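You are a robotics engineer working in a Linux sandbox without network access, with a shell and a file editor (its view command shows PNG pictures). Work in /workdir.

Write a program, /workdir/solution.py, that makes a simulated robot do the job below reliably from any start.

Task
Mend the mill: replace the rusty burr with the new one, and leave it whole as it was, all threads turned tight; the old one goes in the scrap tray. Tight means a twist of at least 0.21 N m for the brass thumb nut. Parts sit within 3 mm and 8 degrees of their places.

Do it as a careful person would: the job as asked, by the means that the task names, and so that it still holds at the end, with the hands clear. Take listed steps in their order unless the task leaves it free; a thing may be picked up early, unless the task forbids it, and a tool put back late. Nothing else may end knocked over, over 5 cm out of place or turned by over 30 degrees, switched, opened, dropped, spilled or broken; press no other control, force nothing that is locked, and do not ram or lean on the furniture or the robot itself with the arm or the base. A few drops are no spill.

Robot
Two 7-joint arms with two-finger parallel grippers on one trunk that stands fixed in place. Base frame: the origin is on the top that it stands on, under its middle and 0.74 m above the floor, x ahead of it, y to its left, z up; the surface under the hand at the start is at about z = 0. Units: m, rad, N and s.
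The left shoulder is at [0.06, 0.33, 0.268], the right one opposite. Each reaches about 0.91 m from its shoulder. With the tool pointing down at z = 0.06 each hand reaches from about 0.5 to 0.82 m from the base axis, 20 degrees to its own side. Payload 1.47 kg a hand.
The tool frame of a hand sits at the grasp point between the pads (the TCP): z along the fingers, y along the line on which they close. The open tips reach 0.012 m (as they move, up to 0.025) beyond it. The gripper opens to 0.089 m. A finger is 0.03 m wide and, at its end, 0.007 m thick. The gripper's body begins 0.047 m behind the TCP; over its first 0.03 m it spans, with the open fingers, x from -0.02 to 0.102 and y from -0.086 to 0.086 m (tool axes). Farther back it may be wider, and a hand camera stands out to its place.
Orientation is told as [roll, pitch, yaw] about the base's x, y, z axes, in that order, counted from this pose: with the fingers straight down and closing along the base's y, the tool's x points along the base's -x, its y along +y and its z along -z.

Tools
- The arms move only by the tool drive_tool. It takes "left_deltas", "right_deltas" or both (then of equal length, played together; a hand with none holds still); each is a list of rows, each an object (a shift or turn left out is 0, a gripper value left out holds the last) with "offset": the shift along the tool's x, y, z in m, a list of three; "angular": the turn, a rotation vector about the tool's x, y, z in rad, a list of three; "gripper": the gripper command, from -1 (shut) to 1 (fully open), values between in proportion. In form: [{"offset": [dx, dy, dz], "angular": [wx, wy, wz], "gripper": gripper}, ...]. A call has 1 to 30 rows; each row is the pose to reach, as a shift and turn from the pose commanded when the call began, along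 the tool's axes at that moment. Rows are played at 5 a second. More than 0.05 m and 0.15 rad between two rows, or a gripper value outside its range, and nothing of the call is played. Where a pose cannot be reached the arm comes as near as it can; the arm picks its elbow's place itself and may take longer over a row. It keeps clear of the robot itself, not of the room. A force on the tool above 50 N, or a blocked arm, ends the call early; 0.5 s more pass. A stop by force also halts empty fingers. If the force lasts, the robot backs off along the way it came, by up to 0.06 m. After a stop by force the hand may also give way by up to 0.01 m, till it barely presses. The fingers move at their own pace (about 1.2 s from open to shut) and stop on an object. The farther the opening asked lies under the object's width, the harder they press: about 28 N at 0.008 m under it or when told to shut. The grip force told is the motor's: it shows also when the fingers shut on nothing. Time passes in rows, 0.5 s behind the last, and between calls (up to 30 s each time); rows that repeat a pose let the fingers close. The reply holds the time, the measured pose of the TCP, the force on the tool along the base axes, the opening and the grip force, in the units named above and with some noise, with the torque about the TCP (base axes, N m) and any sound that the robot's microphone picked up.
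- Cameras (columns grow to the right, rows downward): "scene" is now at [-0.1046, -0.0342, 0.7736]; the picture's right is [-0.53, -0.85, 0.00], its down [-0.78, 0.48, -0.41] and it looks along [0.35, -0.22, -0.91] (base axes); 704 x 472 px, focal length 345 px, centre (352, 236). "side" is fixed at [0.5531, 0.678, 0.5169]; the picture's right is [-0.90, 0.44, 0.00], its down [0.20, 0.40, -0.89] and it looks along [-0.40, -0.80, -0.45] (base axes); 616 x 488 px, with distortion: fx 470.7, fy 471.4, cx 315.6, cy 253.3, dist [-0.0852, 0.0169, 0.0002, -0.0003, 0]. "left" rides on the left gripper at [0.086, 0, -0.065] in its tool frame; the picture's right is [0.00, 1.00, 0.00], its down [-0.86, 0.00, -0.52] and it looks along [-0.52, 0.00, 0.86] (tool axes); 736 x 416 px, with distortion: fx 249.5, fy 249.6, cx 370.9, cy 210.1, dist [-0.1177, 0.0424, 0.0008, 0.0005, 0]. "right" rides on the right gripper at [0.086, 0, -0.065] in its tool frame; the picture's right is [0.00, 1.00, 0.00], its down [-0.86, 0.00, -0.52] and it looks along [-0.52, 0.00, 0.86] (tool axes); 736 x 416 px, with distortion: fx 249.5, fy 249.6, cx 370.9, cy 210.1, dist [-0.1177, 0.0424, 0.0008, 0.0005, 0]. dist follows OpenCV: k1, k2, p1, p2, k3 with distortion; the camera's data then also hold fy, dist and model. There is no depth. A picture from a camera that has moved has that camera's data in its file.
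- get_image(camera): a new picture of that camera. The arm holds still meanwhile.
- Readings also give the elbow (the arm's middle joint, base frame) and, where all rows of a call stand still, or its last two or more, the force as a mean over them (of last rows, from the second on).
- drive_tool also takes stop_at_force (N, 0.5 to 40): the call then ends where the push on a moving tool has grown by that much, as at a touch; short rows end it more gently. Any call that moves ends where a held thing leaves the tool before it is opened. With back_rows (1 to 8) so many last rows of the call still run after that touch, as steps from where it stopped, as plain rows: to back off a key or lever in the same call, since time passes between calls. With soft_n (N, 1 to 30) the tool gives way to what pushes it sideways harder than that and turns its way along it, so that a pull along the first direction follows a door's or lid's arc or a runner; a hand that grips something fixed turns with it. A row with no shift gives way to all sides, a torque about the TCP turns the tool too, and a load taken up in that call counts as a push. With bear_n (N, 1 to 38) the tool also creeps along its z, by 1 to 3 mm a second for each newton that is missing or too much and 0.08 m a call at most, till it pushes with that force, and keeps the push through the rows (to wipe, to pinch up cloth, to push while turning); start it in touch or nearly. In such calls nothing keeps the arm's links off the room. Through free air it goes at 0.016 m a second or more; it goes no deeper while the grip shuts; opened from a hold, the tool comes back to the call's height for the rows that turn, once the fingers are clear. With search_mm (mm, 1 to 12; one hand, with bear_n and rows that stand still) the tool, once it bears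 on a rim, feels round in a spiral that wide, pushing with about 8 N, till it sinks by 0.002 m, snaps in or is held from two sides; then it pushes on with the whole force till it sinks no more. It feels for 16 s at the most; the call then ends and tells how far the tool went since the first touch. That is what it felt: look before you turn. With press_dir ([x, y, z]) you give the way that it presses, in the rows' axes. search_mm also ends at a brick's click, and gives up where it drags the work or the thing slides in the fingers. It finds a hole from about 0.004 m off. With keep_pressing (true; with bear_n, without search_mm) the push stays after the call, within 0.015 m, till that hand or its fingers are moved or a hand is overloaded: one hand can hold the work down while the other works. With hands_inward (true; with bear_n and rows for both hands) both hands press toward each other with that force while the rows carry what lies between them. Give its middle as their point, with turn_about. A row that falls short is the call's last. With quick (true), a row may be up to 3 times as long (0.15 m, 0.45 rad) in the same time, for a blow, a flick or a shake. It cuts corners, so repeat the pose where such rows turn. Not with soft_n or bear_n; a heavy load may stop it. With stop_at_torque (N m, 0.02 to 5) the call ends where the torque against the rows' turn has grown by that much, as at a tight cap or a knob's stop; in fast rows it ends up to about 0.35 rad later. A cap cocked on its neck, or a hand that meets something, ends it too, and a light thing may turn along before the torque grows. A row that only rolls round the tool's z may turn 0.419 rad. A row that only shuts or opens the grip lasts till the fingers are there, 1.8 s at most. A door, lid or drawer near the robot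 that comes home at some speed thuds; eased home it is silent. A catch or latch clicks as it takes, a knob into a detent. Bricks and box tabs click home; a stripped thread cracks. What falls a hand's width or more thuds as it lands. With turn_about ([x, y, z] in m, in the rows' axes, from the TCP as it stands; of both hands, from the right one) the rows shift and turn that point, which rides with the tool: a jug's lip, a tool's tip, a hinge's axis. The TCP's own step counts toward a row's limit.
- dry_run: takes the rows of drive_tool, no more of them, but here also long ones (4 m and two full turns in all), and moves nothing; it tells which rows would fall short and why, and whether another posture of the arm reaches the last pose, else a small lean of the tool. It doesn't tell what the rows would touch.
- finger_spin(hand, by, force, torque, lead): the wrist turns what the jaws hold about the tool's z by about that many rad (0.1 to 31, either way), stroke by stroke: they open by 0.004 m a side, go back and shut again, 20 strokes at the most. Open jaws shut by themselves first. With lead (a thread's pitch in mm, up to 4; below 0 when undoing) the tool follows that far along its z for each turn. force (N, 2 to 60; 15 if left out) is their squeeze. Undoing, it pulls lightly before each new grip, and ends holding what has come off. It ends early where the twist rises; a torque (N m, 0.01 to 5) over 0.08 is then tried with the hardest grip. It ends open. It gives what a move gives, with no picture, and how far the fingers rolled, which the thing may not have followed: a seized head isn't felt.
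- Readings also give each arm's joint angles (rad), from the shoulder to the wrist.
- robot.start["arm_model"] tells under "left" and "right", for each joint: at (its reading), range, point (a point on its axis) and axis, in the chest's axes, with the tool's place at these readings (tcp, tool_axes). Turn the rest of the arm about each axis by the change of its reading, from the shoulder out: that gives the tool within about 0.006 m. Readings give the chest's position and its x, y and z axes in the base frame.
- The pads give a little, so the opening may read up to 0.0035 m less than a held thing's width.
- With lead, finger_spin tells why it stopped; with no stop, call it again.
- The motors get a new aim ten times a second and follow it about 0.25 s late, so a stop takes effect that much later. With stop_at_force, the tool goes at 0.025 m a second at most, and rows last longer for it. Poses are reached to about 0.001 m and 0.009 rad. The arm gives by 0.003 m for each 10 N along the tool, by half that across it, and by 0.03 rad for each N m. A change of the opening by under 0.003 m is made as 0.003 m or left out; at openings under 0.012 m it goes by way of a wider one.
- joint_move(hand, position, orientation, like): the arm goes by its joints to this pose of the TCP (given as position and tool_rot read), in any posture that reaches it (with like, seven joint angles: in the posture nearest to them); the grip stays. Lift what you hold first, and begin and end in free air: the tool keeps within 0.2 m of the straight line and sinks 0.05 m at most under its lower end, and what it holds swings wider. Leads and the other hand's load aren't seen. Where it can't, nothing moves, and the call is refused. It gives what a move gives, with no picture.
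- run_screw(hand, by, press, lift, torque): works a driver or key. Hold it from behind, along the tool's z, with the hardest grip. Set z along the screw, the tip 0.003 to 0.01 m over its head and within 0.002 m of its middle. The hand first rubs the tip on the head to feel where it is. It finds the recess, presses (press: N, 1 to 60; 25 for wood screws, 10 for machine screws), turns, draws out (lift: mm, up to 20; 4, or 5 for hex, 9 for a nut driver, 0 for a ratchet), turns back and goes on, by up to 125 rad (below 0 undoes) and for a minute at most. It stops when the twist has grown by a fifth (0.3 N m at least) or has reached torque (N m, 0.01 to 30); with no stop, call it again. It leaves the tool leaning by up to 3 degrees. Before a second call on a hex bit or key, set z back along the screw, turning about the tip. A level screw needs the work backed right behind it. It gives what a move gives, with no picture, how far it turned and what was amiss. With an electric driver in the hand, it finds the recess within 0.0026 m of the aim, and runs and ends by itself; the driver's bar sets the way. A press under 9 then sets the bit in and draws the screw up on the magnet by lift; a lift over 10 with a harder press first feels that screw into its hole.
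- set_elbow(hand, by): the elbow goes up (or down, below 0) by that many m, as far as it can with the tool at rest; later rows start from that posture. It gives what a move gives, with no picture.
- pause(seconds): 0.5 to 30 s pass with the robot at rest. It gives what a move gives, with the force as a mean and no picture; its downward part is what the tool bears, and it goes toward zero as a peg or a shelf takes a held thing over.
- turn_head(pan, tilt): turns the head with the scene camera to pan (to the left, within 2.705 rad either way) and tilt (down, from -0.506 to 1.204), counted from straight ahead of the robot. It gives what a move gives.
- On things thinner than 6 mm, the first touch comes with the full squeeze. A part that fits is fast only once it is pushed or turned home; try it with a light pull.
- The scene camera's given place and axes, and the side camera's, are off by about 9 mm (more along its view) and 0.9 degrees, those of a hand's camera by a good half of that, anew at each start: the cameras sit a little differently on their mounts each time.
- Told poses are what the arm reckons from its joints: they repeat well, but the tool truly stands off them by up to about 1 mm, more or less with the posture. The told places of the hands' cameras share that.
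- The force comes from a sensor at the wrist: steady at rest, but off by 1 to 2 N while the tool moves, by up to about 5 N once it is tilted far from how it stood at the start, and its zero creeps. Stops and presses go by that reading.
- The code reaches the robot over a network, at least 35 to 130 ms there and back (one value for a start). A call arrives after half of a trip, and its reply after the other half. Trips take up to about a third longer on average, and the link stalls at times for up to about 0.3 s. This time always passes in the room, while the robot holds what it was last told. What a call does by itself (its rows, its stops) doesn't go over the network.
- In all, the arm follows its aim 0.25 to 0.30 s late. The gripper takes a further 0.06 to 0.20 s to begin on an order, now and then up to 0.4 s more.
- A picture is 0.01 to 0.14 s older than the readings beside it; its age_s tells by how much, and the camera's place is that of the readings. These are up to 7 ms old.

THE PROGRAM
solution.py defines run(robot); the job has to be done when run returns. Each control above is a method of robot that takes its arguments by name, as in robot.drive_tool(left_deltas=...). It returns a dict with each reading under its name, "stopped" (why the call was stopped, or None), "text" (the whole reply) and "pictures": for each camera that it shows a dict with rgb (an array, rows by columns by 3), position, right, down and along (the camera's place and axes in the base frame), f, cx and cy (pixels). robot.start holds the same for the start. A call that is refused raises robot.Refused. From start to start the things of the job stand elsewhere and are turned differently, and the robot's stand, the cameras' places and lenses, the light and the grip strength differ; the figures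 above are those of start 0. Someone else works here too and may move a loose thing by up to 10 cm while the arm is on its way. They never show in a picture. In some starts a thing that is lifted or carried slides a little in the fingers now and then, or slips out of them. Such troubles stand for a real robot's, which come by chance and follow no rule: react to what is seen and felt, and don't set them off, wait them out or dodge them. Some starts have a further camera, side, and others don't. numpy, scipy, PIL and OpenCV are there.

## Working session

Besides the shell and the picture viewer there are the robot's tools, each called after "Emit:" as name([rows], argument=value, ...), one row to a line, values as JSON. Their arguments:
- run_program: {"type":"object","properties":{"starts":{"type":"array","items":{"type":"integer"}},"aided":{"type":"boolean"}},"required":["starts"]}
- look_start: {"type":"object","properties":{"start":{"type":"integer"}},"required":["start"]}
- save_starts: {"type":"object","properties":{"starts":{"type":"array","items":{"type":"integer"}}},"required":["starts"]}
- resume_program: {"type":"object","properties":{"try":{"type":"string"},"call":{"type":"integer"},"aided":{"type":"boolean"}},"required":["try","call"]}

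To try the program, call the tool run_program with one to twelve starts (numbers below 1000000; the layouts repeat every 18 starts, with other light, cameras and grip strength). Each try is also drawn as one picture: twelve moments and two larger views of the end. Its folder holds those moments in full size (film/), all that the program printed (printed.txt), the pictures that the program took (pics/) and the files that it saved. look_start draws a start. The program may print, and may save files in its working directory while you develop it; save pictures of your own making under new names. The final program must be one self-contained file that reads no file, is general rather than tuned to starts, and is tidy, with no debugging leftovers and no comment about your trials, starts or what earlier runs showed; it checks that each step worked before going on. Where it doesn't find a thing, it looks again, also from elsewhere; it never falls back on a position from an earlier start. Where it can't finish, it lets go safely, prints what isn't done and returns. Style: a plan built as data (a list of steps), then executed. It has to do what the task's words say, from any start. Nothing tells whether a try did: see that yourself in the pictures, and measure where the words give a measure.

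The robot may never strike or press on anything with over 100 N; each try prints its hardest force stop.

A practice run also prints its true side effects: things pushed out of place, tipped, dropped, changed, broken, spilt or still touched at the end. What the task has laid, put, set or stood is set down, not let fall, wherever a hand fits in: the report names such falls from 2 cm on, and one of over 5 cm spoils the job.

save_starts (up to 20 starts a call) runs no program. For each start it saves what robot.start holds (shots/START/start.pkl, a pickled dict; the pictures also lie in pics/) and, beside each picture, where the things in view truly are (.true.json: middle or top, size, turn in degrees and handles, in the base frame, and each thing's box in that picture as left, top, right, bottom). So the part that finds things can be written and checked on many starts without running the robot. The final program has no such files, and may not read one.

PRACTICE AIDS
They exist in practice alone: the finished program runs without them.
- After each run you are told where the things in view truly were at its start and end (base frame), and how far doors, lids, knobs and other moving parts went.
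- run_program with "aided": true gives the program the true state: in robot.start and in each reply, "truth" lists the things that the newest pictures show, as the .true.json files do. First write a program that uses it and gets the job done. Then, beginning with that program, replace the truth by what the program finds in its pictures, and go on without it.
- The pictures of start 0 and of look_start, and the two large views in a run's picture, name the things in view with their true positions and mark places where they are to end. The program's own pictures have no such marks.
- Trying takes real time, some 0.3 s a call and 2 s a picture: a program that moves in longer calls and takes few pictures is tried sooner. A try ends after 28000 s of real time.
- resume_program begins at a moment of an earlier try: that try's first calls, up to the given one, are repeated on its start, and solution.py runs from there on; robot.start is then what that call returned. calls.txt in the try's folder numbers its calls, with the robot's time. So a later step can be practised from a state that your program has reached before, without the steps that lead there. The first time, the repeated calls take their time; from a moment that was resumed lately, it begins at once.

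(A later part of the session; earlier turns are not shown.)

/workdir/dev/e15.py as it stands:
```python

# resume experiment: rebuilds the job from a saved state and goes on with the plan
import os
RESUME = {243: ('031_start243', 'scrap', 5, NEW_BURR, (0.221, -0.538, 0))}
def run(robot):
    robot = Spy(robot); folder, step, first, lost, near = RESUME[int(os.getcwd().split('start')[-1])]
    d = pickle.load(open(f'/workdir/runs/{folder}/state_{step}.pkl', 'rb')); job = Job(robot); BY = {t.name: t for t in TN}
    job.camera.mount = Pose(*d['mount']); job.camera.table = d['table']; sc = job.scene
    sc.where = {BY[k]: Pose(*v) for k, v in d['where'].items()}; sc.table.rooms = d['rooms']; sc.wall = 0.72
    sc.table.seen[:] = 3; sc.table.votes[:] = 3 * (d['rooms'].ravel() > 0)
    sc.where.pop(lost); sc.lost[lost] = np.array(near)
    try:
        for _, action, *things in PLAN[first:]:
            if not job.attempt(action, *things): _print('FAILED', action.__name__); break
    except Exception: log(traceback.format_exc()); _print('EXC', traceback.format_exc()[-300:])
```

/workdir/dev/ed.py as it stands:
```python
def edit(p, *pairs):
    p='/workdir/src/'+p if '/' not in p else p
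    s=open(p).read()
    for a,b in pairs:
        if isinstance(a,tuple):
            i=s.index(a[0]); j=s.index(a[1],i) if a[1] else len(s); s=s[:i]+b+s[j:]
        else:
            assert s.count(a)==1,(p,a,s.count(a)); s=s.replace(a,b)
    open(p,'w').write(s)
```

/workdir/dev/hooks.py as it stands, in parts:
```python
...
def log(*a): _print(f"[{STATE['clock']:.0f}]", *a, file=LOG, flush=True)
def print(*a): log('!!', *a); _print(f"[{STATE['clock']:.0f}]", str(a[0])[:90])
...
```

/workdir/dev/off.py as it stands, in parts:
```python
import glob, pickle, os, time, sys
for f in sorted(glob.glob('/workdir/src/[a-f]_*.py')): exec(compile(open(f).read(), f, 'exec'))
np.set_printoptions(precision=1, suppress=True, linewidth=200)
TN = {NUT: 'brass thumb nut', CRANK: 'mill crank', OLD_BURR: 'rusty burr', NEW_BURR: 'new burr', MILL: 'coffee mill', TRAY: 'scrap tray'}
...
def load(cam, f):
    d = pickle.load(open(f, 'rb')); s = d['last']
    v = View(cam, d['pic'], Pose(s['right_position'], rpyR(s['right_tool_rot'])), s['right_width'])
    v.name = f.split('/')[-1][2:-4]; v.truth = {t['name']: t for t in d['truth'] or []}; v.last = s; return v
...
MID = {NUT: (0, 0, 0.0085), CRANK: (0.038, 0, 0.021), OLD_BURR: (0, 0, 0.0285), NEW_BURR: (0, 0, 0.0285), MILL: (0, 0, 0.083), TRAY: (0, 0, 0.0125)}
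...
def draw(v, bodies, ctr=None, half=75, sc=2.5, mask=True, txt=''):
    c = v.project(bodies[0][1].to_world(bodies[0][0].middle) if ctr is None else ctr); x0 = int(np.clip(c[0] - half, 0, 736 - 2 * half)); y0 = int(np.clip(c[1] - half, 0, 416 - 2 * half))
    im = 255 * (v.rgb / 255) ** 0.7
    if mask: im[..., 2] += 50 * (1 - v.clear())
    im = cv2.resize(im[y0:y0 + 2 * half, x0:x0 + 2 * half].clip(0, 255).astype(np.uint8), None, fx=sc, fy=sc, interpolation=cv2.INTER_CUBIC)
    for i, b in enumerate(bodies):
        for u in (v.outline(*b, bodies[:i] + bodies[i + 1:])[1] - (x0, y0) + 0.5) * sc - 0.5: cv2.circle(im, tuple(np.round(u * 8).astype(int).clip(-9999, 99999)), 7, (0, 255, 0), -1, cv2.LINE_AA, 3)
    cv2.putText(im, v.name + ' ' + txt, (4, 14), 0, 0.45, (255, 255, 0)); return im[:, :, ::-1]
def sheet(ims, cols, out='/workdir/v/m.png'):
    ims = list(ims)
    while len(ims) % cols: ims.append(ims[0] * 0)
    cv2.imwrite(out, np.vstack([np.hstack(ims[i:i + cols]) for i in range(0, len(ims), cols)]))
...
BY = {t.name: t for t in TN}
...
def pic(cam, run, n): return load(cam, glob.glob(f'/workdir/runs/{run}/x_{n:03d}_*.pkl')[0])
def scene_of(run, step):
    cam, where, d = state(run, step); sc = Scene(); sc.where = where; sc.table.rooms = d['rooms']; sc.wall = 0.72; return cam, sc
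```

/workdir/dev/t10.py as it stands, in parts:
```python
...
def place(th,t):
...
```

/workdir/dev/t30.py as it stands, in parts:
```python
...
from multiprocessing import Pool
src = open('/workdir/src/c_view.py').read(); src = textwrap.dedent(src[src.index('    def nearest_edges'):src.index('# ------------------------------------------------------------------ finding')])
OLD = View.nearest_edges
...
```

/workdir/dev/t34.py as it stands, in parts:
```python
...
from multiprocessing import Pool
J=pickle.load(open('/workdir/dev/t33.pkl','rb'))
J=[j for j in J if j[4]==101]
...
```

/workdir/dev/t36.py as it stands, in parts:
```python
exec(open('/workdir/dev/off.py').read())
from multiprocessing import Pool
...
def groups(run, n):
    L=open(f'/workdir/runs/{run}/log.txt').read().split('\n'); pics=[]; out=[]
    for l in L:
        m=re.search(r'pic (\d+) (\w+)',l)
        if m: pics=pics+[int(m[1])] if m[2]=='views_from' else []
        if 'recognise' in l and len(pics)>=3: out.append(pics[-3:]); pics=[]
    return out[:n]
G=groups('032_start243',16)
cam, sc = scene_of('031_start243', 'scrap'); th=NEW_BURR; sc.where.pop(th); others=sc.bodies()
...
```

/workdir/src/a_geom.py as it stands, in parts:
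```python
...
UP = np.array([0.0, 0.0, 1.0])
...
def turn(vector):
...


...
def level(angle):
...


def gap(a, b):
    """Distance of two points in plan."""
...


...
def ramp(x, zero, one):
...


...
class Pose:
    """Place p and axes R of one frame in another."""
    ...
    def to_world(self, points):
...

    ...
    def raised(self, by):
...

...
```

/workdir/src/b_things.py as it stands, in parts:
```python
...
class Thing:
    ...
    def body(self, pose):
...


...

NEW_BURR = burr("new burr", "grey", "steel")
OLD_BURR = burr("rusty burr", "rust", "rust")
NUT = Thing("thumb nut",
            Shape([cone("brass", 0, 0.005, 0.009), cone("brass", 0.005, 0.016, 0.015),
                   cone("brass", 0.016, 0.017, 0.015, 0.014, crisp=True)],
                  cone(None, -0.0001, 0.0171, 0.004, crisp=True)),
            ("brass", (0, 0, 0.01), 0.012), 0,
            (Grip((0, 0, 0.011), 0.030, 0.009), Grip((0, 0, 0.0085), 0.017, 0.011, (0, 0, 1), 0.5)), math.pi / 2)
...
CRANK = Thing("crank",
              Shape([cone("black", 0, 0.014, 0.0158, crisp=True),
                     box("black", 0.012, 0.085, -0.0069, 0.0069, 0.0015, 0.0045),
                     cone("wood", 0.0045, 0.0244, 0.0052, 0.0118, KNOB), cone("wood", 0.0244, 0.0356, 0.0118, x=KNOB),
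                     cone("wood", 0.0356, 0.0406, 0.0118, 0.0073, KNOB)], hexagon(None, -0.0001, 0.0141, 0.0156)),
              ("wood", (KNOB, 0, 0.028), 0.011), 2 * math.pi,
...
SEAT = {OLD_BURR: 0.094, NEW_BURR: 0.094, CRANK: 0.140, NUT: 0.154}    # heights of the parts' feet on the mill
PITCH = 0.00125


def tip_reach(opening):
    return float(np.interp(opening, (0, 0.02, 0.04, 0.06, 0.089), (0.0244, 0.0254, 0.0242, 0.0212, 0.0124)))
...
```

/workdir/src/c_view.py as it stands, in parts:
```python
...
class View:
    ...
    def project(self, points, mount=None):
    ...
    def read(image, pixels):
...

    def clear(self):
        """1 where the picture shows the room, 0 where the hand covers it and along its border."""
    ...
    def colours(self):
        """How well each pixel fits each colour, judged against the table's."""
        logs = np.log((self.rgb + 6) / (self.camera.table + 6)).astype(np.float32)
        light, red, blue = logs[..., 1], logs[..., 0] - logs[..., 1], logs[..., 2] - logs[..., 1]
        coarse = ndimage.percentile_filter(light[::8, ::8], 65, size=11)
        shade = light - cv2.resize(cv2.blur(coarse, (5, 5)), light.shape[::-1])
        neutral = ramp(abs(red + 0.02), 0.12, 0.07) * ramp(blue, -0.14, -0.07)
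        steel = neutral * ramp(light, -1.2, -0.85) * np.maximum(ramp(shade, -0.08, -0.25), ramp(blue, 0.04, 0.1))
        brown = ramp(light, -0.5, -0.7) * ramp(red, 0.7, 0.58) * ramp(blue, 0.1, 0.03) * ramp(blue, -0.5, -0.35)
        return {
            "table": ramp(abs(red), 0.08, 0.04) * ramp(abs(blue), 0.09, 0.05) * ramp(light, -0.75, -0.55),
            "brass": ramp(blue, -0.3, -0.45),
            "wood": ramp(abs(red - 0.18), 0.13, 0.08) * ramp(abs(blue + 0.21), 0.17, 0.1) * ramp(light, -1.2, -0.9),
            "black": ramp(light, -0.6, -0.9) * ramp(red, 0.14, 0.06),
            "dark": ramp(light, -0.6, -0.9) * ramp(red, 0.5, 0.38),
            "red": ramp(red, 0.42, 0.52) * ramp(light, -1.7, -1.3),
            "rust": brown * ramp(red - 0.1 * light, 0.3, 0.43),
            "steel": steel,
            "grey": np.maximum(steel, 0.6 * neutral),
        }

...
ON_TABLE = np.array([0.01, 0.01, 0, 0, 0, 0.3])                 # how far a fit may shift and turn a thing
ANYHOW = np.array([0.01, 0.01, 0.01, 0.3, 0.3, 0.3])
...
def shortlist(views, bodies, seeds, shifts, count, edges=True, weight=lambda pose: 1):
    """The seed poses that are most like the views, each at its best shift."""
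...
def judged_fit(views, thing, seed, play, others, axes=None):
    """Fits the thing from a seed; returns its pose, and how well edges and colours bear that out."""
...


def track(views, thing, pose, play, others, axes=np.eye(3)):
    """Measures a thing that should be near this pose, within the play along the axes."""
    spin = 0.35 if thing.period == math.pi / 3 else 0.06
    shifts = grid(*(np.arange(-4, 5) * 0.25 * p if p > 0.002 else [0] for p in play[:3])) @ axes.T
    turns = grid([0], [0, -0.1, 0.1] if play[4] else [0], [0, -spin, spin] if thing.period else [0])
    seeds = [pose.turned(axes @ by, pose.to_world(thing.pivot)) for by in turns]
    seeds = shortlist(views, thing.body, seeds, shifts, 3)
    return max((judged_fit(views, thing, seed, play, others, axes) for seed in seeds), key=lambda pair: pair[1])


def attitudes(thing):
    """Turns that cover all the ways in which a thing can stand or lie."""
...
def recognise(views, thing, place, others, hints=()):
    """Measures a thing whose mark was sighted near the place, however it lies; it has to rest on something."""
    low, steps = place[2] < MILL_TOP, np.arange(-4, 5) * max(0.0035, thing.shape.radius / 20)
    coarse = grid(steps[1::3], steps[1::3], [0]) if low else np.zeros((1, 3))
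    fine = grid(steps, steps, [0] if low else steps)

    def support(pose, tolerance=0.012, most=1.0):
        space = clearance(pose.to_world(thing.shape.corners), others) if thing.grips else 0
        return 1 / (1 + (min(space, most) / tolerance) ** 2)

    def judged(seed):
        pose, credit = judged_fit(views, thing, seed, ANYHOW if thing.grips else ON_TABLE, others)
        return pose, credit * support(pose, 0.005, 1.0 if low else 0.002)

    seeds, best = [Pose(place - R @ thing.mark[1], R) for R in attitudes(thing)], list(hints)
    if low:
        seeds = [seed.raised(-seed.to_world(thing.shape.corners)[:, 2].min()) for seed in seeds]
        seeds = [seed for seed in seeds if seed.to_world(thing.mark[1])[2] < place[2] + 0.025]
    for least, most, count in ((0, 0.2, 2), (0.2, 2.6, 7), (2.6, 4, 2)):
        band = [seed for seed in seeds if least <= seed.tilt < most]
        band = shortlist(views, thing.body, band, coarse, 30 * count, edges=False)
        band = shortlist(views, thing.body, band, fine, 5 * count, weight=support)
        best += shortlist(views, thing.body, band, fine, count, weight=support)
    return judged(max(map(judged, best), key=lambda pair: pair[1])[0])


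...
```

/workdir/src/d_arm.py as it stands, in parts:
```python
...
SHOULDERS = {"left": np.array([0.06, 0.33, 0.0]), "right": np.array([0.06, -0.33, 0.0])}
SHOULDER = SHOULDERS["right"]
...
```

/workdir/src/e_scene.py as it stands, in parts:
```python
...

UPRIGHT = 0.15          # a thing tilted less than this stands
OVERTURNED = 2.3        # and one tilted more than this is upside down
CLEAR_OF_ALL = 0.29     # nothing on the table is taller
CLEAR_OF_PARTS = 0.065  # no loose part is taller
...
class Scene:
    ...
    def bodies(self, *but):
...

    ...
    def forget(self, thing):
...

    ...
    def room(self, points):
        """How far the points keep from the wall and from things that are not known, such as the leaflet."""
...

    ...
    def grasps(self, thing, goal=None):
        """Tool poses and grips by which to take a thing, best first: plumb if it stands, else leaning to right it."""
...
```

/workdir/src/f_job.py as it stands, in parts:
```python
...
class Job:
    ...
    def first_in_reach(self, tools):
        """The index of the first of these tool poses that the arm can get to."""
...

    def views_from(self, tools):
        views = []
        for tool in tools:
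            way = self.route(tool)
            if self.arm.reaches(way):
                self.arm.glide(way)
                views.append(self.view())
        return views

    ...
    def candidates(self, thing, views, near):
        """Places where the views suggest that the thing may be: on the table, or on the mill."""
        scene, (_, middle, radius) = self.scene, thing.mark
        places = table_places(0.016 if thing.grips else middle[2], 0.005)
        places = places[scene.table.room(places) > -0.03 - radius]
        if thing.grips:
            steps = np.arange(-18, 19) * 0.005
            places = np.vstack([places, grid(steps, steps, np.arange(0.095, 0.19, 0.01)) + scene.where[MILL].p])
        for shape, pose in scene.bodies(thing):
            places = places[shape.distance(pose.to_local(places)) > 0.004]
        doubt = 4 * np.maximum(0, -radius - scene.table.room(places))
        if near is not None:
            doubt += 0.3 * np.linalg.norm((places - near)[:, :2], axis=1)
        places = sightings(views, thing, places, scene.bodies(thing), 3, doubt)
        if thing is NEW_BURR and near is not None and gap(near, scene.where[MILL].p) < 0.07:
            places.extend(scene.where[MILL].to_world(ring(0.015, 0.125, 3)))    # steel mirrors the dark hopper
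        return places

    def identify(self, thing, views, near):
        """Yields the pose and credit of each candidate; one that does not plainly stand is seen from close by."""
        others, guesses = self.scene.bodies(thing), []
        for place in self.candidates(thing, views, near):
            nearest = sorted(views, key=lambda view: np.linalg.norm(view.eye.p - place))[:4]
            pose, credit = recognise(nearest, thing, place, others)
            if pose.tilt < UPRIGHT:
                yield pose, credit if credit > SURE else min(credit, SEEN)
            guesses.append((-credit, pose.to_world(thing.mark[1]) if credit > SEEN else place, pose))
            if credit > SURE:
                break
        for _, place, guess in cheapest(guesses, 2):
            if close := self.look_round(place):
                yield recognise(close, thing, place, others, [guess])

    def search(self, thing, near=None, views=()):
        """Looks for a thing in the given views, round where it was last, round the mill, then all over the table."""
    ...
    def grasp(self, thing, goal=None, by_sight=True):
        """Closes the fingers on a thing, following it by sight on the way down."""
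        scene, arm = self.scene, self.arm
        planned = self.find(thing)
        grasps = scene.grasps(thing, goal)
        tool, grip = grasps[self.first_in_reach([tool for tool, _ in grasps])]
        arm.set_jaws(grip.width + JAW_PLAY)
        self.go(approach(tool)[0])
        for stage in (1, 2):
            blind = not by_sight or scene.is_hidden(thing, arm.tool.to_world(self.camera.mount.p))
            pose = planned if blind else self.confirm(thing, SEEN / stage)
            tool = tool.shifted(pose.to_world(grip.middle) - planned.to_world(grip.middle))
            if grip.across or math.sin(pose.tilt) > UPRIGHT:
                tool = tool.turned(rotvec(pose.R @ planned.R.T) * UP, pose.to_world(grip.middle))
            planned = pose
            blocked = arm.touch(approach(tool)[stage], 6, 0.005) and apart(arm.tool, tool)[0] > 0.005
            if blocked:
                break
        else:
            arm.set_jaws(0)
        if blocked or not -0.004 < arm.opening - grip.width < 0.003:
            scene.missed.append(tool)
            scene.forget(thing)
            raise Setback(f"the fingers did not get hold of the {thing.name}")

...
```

```bash
cd /workdir; cp -r src dev/src_032; cat > /tmp/ed1.py <<'EOF'
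import sys; sys.path.insert(0,'dev')
from ed import edit
edit('c_view.py',
('''        return {
            "table":''','''        tray = ramp(red, 0.42, 0.52) * ramp(light, -1.7, -1.3)
        mirrored = np.maximum(neutral, cv2.dilate(tray, np.ones((31, 31))))
        return {
            "table":'''),
('''"red": ramp(red, 0.42, 0.52) * ramp(light, -1.7, -1.3),''','''"red": tray,'''),
('''np.maximum(steel, 0.6 * neutral)''','''np.maximum(steel, 0.6 * mirrored)'''),
('''    def judged(seed):
        pose, credit = judged_fit(views, thing, seed, ANYHOW if thing.grips else ON_TABLE, others)
        return pose, credit * support(pose, 0.005, 1.0 if low else 0.002)

    seeds, best = [Pose(place - R @ thing.mark[1], R) for R in attitudes(thing)], list(hints)
    if low:
        seeds = [seed.raised(-seed.to_world(thing.shape.corners)[:, 2].min()) for seed in seeds]
        seeds = [seed for seed in seeds if seed.to_world(thing.mark[1])[2] < place[2] + 0.025]
''','''    def judged(seed, play=ANYHOW if thing.grips else ON_TABLE):
        pose, credit = judged_fit(views, thing, seed, play, others)
        return pose, credit * support(pose, 0.005, 1.0 if low else 0.002)

    def seeded(R):
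        pose = Pose(place - R @ thing.mark[1], R)
        return pose.raised(-low * pose.to_world(thing.shape.corners)[:, 2].min())

    seeds = [seed for seed in map(seeded, attitudes(thing)) if seed.to_world(thing.mark[1])[2] < place[2] + 0.025]
    best = list(hints)
'''),
('''    return judged(max(map(judged, best), key=lambda pair: pair[1])[0])
''','''    pose, credit = judged(likeliest(map(judged, best))[0])
    if not low or thing is not NEW_BURR:
        return pose, credit
    # Steel mirrors its surroundings and is easily mistaken, so the ways in which the burr can rest are favoured.
    credit *= 1 if abs(pose.tilt - np.array([0, thing.lying, math.pi])).min() < UPRIGHT else 0.75
    seeds = [seeded(turn(thing.lying * level(way))) for way in np.arange(0, 2 * math.pi, 0.2)]
    seeds = shortlist(views, thing.body, seeds, 1.8 * fine, 4, weight=support)
    return likeliest([(pose, credit)] + [judged(seed, ON_TABLE) for seed in seeds])
'''),
('''    return max((judged_fit(views, thing, seed, play, others, axes) for seed in seeds), key=lambda pair: pair[1])
''','''    return likeliest(judged_fit(views, thing, seed, play, others, axes) for seed in seeds)
'''),
('''def track(views''','''def likeliest(fits):
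    return max(fits, key=lambda pair: pair[1])


def track(views'''),
)
edit('e_scene.py', ('''UPRIGHT = 0.15          # a thing tilted less than this stands
OVERTURNED = 2.3        # and one tilted more than this is upside down
''',''))
edit('b_things.py', ('''PITCH = 0.00125
''','''PITCH = 0.00125
UPRIGHT = 0.15          # a thing tilted less than this stands
OVERTURNED = 2.3        # and one tilted more than this is upside down
'''))
edit('f_job.py', ('''        tool, grip = grasps[self.first_in_reach([tool for tool, _ in grasps])]
''','''        try:
            tool, grip = grasps[self.first_in_reach([tool for tool, _ in grasps])]
        except Setback:
            scene.forget(thing)
            raise
'''))
EOF
python3 /tmp/ed1.py; sed -n '/^def recognise/,/^def whole/p' src/c_view.py
cat > dev/t37.py <<'EOF'
# new-burr recognition, older source against the present one
import sys
src=open('/workdir/dev/off.py').read()
if sys.argv[1]!='new': src=src.replace('/workdir/src/','/workdir/dev/src_032/')
exec(src)
from multiprocessing import Pool
import re
def groups(run, n):
    L=open(f'/workdir/runs/{run}/log.txt').read().split('\n'); pics=[]; out=[]
    for l in L:
        m=re.search(r'pic (\d+) (\w+)',l)
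        if m: pics=pics+[int(m[1])] if m[2]=='views_from' else []
        if 'recognise' in l and len(pics)>=3: out.append(pics[-3:]); pics=[]
    return out[:n]
J=[j[:4] for j in pickle.load(open('/workdir/dev/t33.pkl','rb')) if j[2]=='new burr']+[('032_start243','','new burr',g) for g in groups('032_start243',14)]
def go(a):
    run,step,name,g=a; th=BY[name]
    cam,sc=scene_of(run.replace('032','031'),'survey'); vs=[pic(cam,run,n) for n in g]; T={}
    for v in vs: T.update(v.truth)
    for o in (NUT,CRANK,OLD_BURR,NEW_BURR):
        t=T.get(TN[o]); sc.where.pop(o)
        if t and o is not th and t['tilt']<10: R=turn(math.radians(t['yaw'])*UP); sc.where[o]=Pose(t['centre']-R@MID[o],R)
    t=T.get(TN[th]); job=Job.__new__(Job); job.scene=sc; out=[]
    if not t: return out
    for p in job.candidates(th,vs,vs[1].tool.p*(1,1,0))[:3]:
        pose,cr=recognise(vs,th,p,sc.bodies(th))
        out.append((run,g[0],round(1000*gap(p,t['centre'])),t['tilt'],round(float(cr),2), round(float(np.linalg.norm(pose.to_world(MID[th])-t['centre'])*1000),1), round(math.degrees(pose.tilt))))
    return out
R=[]
for j in J: R+=go(j)
pickle.dump(R,open(f'/workdir/dev/t37_{sys.argv[1]}.pkl','wb'))
EOF
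export OMP_NUM_THREADS=1; (python3 dev/t37.py old & python3 dev/t37.py new; wait)
```

```text
def recognise(views, thing, place, others, hints=()):
    """Measures a thing whose mark was sighted near the place, however it lies; it has to rest on something."""
    low, steps = place[2] < MILL_TOP, np.arange(-4, 5) * max(0.0035, thing.shape.radius / 20)
    coarse = grid(steps[1::3], steps[1::3], [0]) if low else np.zeros((1, 3))
    fine = grid(steps, steps, [0] if low else steps)

    def support(pose, tolerance=0.012, most=1.0):
        space = clearance(pose.to_world(thing.shape.corners), others) if thing.grips else 0
        return 1 / (1 + (min(space, most) / tolerance) ** 2)

    def judged(seed, play=ANYHOW if thing.grips else ON_TABLE):
        pose, credit = judged_fit(views, thing, seed, play, others)
        return pose, credit * support(pose, 0.005, 1.0 if low else 0.002)

    def seeded(R):
        pose = Pose(place - R @ thing.mark[1], R)
        return pose.raised(-low * pose.to_world(thing.shape.corners)[:, 2].min())

    seeds = [seed for seed in map(seeded, attitudes(thing)) if seed.to_world(thing.mark[1])[2] < place[2] + 0.025]
    best = list(hints)
    for least, most, count in ((0, 0.2, 2), (0.2, 2.6, 7), (2.6, 4, 2)):
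        band = [seed for seed in seeds if least <= seed.tilt < most]
        band = shortlist(views, thing.body, band, coarse, 30 * count, edges=False)
        band = shortlist(views, thing.body, band, fine, 5 * count, weight=support)
        best += shortlist(views, thing.body, band, fine, count, weight=support)
    pose, credit = judged(likeliest(map(judged, best))[0])
    if not low or thing is not NEW_BURR:
        return pose, credit
    # Steel mirrors its surroundings and is easily mistaken, so the ways in which the burr can rest are favoured.
    credit *= 1 if abs(pose.tilt - np.array([0, thing.lying, math.pi])).min() < UPRIGHT else 0.75
    seeds = [seeded(turn(thing.lying * level(way))) for way in np.arange(0, 2 * math.pi, 0.2)]
    seeds = shortlist(views, thing.body, seeds, 1.8 * fine, 4, weight=support)
    return likeliest([(pose, credit)] + [judged(seed, ON_TABLE) for seed in seeds])


def whole_mill(pose):
Still running in the background as job /tmp/bash_jobs.1000/ba6fe27d9732 (pid 10283).Traceback (most recent call last):
  File "/workdir/dev/t37.py", line 30, in <module>
    for j in J: R+=go(j)
                   ~~^^^
  File "/workdir/dev/t37.py", line 26, in go
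    pose,cr=recognise(vs,th,p,sc.bodies(th))
            ~~~~~~~~~^^^^^^^^^^^^^^^^^^^^^^^
  File "/workdir/src/c_view.py", line 307, in recognise
    seeds = [seed for seed in map(seeded, attitudes(thing)) if seed.to_world(thing.mark[1])[2] < place[2] + 0.025]
                              ~~~^^^^^^^^^^^^^^^^^^^^^^^^^^
  File "/workdir/src/c_view.py", line 305, in seeded
    return pose.raised(-low * pose.to_world(thing.shape.corners)[:, 2].min())
                       ^^^^
TypeError: The numpy boolean negative, the `-` operator, is not supported, use the `~` operator or the logical_not function instead.
```

```bash
cd /workdir; python3 - <<'EOF'
import sys; sys.path.insert(0,'dev')
from ed import edit
edit('c_view.py', ('''        return pose.raised(-low * pose.to_world(thing.shape.corners)[:, 2].min())
''','''        return pose.raised(-pose.to_world(thing.shape.corners)[:, 2].min()) if low else pose
'''))
EOF
export OMP_NUM_THREADS=1; timeout 570 python3 dev/t37.py new; ls dev/t37*
```

```text
dev/t37.py
dev/t37_old.pkl
```

```bash
cd /workdir; export OMP_NUM_THREADS=1; sed -i 's/^for j in J: R+=go(j)/with Pool(2) as P: R=sum(P.map(go,J,1),[])/' dev/t37.py; time python3 dev/t37.py new; python3 - <<'EOF'
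import pickle
a=pickle.load(open('/workdir/dev/t37_old.pkl','rb')); b=pickle.load(open('/workdir/dev/t37_new.pkl','rb'))
print(len(a),len(b))
for x,y in zip(a,b):
    if x[2]<50 or max(x[4],y[4])>0.24: print(x[0][-8:],*x[1:4],'|',*x[4:],'|',*y[4:], '  FALSE' if y[5]>6 and y[4]>0.3 else '')
EOF
```

```text
147 147
3_start0 27 14 0 | 0.68 0.6 0 | 0.68 0.6 0 
_start15 29 8 101 | 0.34 0.5 100 | 0.34 0.5 100 
_start15 29 28 101 | 0.34 0.6 100 | 0.34 0.6 100 
_start15 32 11 101 | 0.36 0.6 101 | 0.36 0.6 101 
_start15 32 26 101 | 0.36 0.5 101 | 0.36 0.5 101 
_start15 35 11 101 | 0.38 0.7 100 | 0.39 1.5 101 
_start15 35 28 101 | 0.38 0.7 100 | 0.39 1.5 101 
_start15 41 8 101 | 0.36 0.7 100 | 0.38 1.5 101 
_start15 41 28 101 | 0.37 0.8 100 | 0.38 1.5 101 
_start27 23 13 0 | 0.71 0.3 0 | 0.71 0.3 0 
_start27 23 371 0 | 0.33 363.7 128 | 0.33 384.3 101   FALSE
_start27 23 349 0 | 0.25 351.7 10 | 0.24 350.3 101 
start203 22 4 0 | 0.69 0.3 0 | 0.69 0.3 0 
start205 24 19 101 | 0.65 2.0 100 | 0.65 2.0 100 
start205 24 16 101 | 0.65 2.0 100 | 0.65 2.0 100 
start205 27 5 101 | 0.6 1.6 100 | 0.6 1.6 100 
start205 27 251 101 | 0.29 249.6 127 | 0.28 279.9 101 
start206 41 11 0 | 0.63 0.5 0 | 0.63 0.5 0 
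start206 41 361 0 | 0.24 349.3 161 | 0.26 382.8 101 
start206 41 365 0 | 0.27 375.0 116 | 0.28 363.6 101 
start217 22 22 0 | 0.67 0.7 0 | 0.67 0.7 0 
start222 31 13 0 | 0.57 0.3 0 | 0.57 0.3 0 
start222 36 181 0 | 0.29 183.0 122 | 0.37 174.1 101   FALSE
start222 36 20 0 | 0.43 0.5 1 | 0.55 0.5 1 
start222 39 184 0 | 0.21 191.5 123 | 0.25 170.7 101 
start222 39 235 0 | 0.13 239.3 103 | 0.27 236.7 101 
start222 39 179 0 | 0.27 185.5 153 | 0.25 171.2 101 
start215 22 13 0 | 0.65 1.6 0 | 0.65 1.6 0 
start225 26 10 0 | 0.65 0.7 0 | 0.65 0.7 0 
start225 26 388 0 | 0.28 390.2 128 | 0.25 401.6 101 
start228 22 5 180 | 0.48 1.6 180 | 0.48 1.6 180 
start228 22 31 180 | 0.48 1.6 180 | 0.48 1.6 180 
start228 25 6 180 | 0.45 1.3 180 | 0.45 1.3 180 
start228 36 6 0 | 0.63 0.8 0 | 0.63 0.8 0 
start228 36 421 0 | 0.45 430.0 119 | 0.39 434.6 101   FALSE
start229 23 44 101 | 0.56 1.4 100 | 0.56 1.4 100 
start229 23 7 101 | 0.56 1.4 100 | 0.56 1.4 100 
start229 23 181 101 | 0.34 224.4 88 | 0.34 224.4 88   FALSE
start229 26 33 101 | 0.39 6.9 100 | 0.39 6.9 100   FALSE
start229 26 13 101 | 0.39 6.8 100 | 0.52 2.2 101 
start229 35 1 0 | 0.58 0.5 0 | 0.58 0.5 0 
start229 40 9 101 | 0.18 8.8 101 | 0.4 1.5 101 
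start230 44 18 0 | 0.71 0.9 1 | 0.71 0.9 1 
start230 44 19 0 | 0.72 0.9 1 | 0.72 0.9 1 
start239 22 23 0 | 0.76 1.1 0 | 0.76 1.1 0 
start239 22 13 0 | 0.76 1.0 0 | 0.76 1.0 0 
start240 22 6 0 | 0.62 0.9 0 | 0.62 0.9 0 
start242 22 7 0 | 0.51 2.9 1 | 0.51 2.9 1 
start246 32 11 0 | 0.53 1.8 1 | 0.53 1.8 1 
start235 22 16 0 | 0.65 1.1 0 | 0.65 1.1 0 
start235 22 233 0 | 0.27 236.0 113 | 0.22 244.7 101 
start235 27 3 0 | 0.64 0.6 0 | 0.64 0.6 0 
start243 23 27 101 | 0.23 28.8 161 | 0.57 2.8 101 
start243 23 178 101 | 0.25 167.4 60 | 0.32 168.6 101   FALSE
start243 26 27 101 | 0.18 10.0 85 | 0.45 3.2 101 
start243 29 24 101 | 0.22 10.5 113 | 0.48 1.7 100 
start243 29 229 101 | 0.3 208.5 129 | 0.27 232.0 101 
start243 32 10 101 | 0.4 14.9 3 | 0.53 3.5 101 
start243 35 24 101 | 0.25 30.6 41 | 0.49 3.3 106 
start243 35 163 101 | 0.25 187.1 105 | 0.26 161.6 101 
start243 35 245 101 | 0.28 229.9 106 | 0.28 229.9 106 
start243 1 27 101 | 0.34 10.4 106 | 0.53 3.2 101 
start243 1 170 101 | 0.11 172.9 63 | 0.27 183.5 101 
start243 4 24 101 | 0.22 11.9 132 | 0.48 3.0 105 
start243 4 170 101 | 0.27 163.9 127 | 0.25 160.9 101 
start243 4 234 101 | 0.21 232.4 113 | 0.26 225.0 101 
start243 7 20 101 | 0.26 23.0 34 | 0.54 2.3 101 
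start243 7 168 101 | 0.18 158.0 141 | 0.25 166.7 101 
start243 7 183 101 | 0.25 164.7 156 | 0.24 168.1 101 
start243 10 10 101 | 0.43 17.6 6 | 0.56 3.8 101 
start243 13 27 101 | 0.22 7.6 110 | 0.49 3.5 106 
start243 13 11 101 | 0.44 3.4 106 | 0.5 2.1 101 
start243 13 167 101 | 0.21 163.4 119 | 0.25 165.2 101 
start243 16 28 101 | 0.29 10.1 105 | 0.55 2.0 101 
start243 19 24 101 | 0.15 25.0 124 | 0.45 1.1 100 
start243 19 227 101 | 0.28 203.5 101 | 0.28 203.5 101 
start243 22 20 101 | 0.25 22.2 36 | 0.23 9.3 101 
start243 22 155 101 | 0.33 172.8 34 | 0.25 172.8 34 
start243 27 28 101 | 0.43 21.5 18 | 0.6 2.4 101 
start243 27 12 101 | 0.41 21.1 17 | 0.57 2.2 101 
start243 30 24 101 | 0.24 29.4 35 | 0.49 1.4 101 
start243 30 163 101 | 0.24 162.6 126 | 0.28 162.2 101 
start243 30 16 101 | 0.23 10.7 109 | 0.49 1.4 101 
start243 33 24 101 | 0.18 8.9 108 | 0.5 1.4 101 
start243 33 170 101 | 0.23 163.0 127 | 0.26 161.9 101 
start243 33 16 101 | 0.42 3.1 105 | 0.49 1.4 101 
start243 36 30 101 | 0.09 7.0 111 | 0.5 3.0 101 
start243 36 11 101 | 0.29 3.0 100 | 0.52 1.9 101 
start243 39 24 101 | 0.25 9.2 107 | 0.49 1.5 101 
start243 39 213 101 | 0.08 185.5 137 | 0.28 211.2 101 
start243 39 178 101 | 0.25 163.4 141 | 0.27 209.3 101 
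start243 42 31 101 | 0.21 21.3 17 | 0.51 1.7 101 
start243 42 172 101 | 0.26 176.8 147 | 0.28 167.8 101 
start243 42 12 101 | 0.37 18.5 13 | 0.53 1.9 101 
real	5m16.669s
user	10m8.050s
sys	0m7.956s
```

```bash
cd /workdir; python3 - <<'EOF'
import re,glob,math,collections
rows=[]
for f in sorted(glob.glob('runs/0[23][0-9]_start*/log.txt')+glob.glob('runs/01[89]_start*/log.txt')):
    for l in open(f):
        m=re.search(r'recognise (.*?) \((-?\d+),(-?\d+),(-?\d+)\) y(\S+) t(\d+) err\((.*?)\) credit ([\d.]+)',l)
        if m:
            e=[float(x) for x in m[7].split(',')]
            if math.hypot(e[0],e[1])>50 and float(m[8])>=0.24: rows.append((m[1],int(m[2]),int(m[3]),int(m[4]),int(m[6]),float(m[8]),f.split('/')[1]))
c=collections.defaultdict(list)
for r in rows: c[(r[0],round(r[1]/40)*40,round(r[2]/40)*40)].append(r)
for k,v in sorted(c.items()): print(k,len(v),max(r[5] for r in v),{r[6] for r in v}, 'dShoulder %.0f'%min(math.hypot(v[0][1]-60,abs(v[0][2])-330) for _ in [0]), 'z',v[0][3],'t',v[0][4])
EOF
```

```text
('crank', 200, -200) 1 0.25 {'018_start208'} dShoulder 191 z 90 t 27
('new burr', 40, -160) 1 0.25 {'018_start206'} dShoulder 156 z 160 t 142
('new burr', 40, 0) 1 0.25 {'019_start216'} dShoulder 324 z 24 t 101
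('new burr', 80, -160) 1 0.29 {'018_start206'} dShoulder 157 z 152 t 162
('new burr', 120, -400) 2 0.28 {'031_start243'} dShoulder 85 z 56 t 155
('new burr', 120, -360) 10 0.33 {'031_start243', '019_start222', '032_start243'} dShoulder 80 z 37 t 122
('new burr', 120, -320) 1 0.26 {'031_start243'} dShoulder 74 z 46 t 134
('new burr', 120, -280) 1 0.26 {'019_start222'} dShoulder 62 z 22 t 98
('new burr', 320, -440) 1 0.24 {'019_start222'} dShoulder 291 z 19 t 99
('new burr', 320, -400) 1 0.24 {'019_start222'} dShoulder 252 z 19 t 96
('new burr', 400, -440) 1 0.24 {'032_start243'} dShoulder 356 z 23 t 101
('new burr', 400, -240) 1 0.24 {'019_start222'} dShoulder 349 z 37 t 120
('rusty burr', -40, -480) 1 0.27 {'019_start218'} dShoulder 182 z 51 t 143
('rusty burr', 160, 0) 1 0.29 {'018_start210'} dShoulder 336 z 159 t 110
('rusty burr', 160, 80) 1 0.28 {'018_start210'} dShoulder 266 z 57 t 162
('rusty burr', 320, -80) 2 0.26 {'018_start210'} dShoulder 352 z 26 t 94
('rusty burr', 400, -240) 1 0.24 {'031_start239'} dShoulder 349 z 82 t 123
```

```bash
cd /workdir; cat > dev/t38.py <<'EOF'
exec(open('/workdir/dev/off.py').read())
J=[j[:4] for j in pickle.load(open('/workdir/dev/t33.pkl','rb')) if (j[0][-3:].strip('t'),j[3][0]) in (('27',23),('222',36),('228',36),('229',23),('243',23),('205',27))]
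ims=[]
for run,step,name,g in J:
    th=BY[name]
    cam,sc=scene_of(run,'survey'); vs=[pic(cam,run,n) for n in g]; T={}
    for v in vs: T.update(v.truth)
    for o in (NUT,CRANK,OLD_BURR,NEW_BURR):
        t=T.get(TN[o]); sc.where.pop(o)
        if t and o is not th and t['tilt']<10: R=turn(math.radians(t['yaw'])*UP); sc.where[o]=Pose(t['centre']-R@MID[o],R)
    t=T.get(TN[th]); job=Job.__new__(Job); job.scene=sc
    for p in job.candidates(th,vs,vs[1].tool.p*(1,1,0))[:3]:
        if gap(p,t['centre'])<0.05: continue
        pose,cr=recognise(vs,th,p,sc.bodies(th)); print(run,p*1000,round(cr,2),round(1000*gap(p,SHOULDER)), sc.table.room(p))
        if cr>0.27:
            v=max(vs,key=lambda v:v.read(v.clear(),v.project(p))); ims.append(draw(v,th.body(pose),half=70,sc=2.2,txt=run[-3:]+' %.2f'%cr))
sheet(ims,4)
EOF
export OMP_NUM_THREADS=1; python3 dev/t38.py
```

```text
015_start27 [  15. -370.   16.] 0.33 60 [0.]
015_start27 [ 120. -355.   16.] 0.24 65 [-0.]
018_start205 [ 145. -345.   16.] 0.18 86 [0.]
018_start205 [ 125. -305.   16.] 0.28 70 [0.]
019_start222 [ 320. -495.   16.] 0.18 308 [0.3]
019_start222 [ 110. -365.   16.] 0.37 61 [0.]
026_start228 [ 405. -110.   16.] 0.22 409 [0.3]
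026_start228 [  70. -270.   16.] 0.39 61 [-0.]
026_start229 [258.7 -49.2 145. ] 0.34 344 [0.1]
031_start243 [ 235. -330.   16.] 0.22 175 [0.1]
031_start243 [  95. -390.   16.] 0.32 69 [0.]
```

View /workdir/v/m.png

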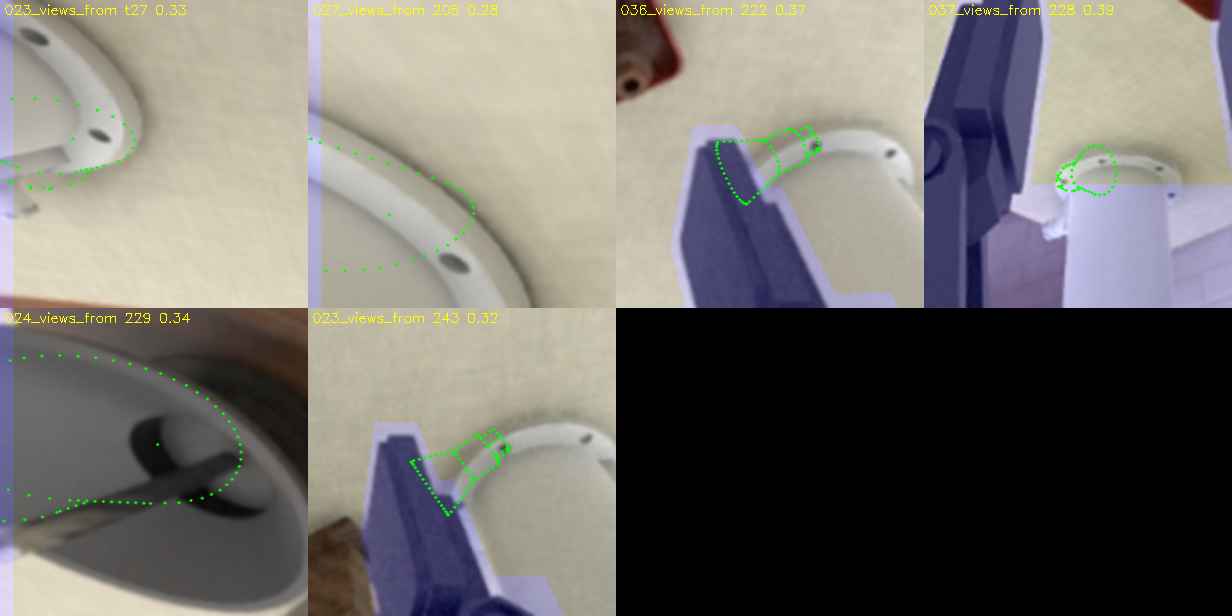

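```bash
cd /workdir; python3 - <<'EOF'
import sys; sys.path.insert(0,'dev')
from ed import edit
edit('f_job.py', ('''        places = places[scene.table.room(places) > -0.03 - radius]
''','''        places = places[scene.table.room(places) > -0.03 - radius]
        for foot in SHOULDERS.values():
            places = places[np.linalg.norm(places - foot, axis=1) > 0.1]
'''))
EOF
dev/mk.sh dev/hooks.py dev/e15.py
```

```text
1689 solution.py
```

Emit:
resume_program(try="031_start243", call=136, aided=true)

```text
start 243: the program ran to its end; ended at 704 s after 223 calls; force stops 0; side effects: none; picture: runs/033_start243/film.png
truly, at the start (base frame, m): coffee mill middle [0.219, -0.236, 0.083], turned -60.0 degrees; new burr middle [0.184, -0.436, 0.029], turned 61.0 degrees; mill crank middle [0.238, -0.27, 0.161], turned -60.0 degrees; brass thumb nut middle [0.219, -0.236, 0.162], turned -60.0 degrees; rusty burr middle [0.219, -0.236, 0.123], turned -60.0 degrees; scrap top [0.33, -0.442, 0.004], turned 84.0 degrees; scrap tray middle [0.33, -0.442, 0.013], turned 84.0 degrees; leaflet middle [0.487, 0.098, 0.133], turned -78.0 degrees
truly, at the end (base frame, m): coffee mill middle [0.216, -0.237, 0.083], turned -65.0 degrees; new burr middle [0.217, -0.237, 0.123], turned -65.0 degrees; mill crank middle [0.232, -0.272, 0.161], turned -67.0 degrees; brass thumb nut middle [0.216, -0.237, 0.162], turned -116.0 degrees; rusty burr middle [0.331, -0.441, 0.033], turned -111.0 degrees; scrap top [0.332, -0.442, 0.004], turned 85.0 degrees; scrap tray middle [0.332, -0.442, 0.013], turned 85.0 degrees
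[314] setback: the part slipped in the fingers
[456] setback: the part slipped in the fingers
```

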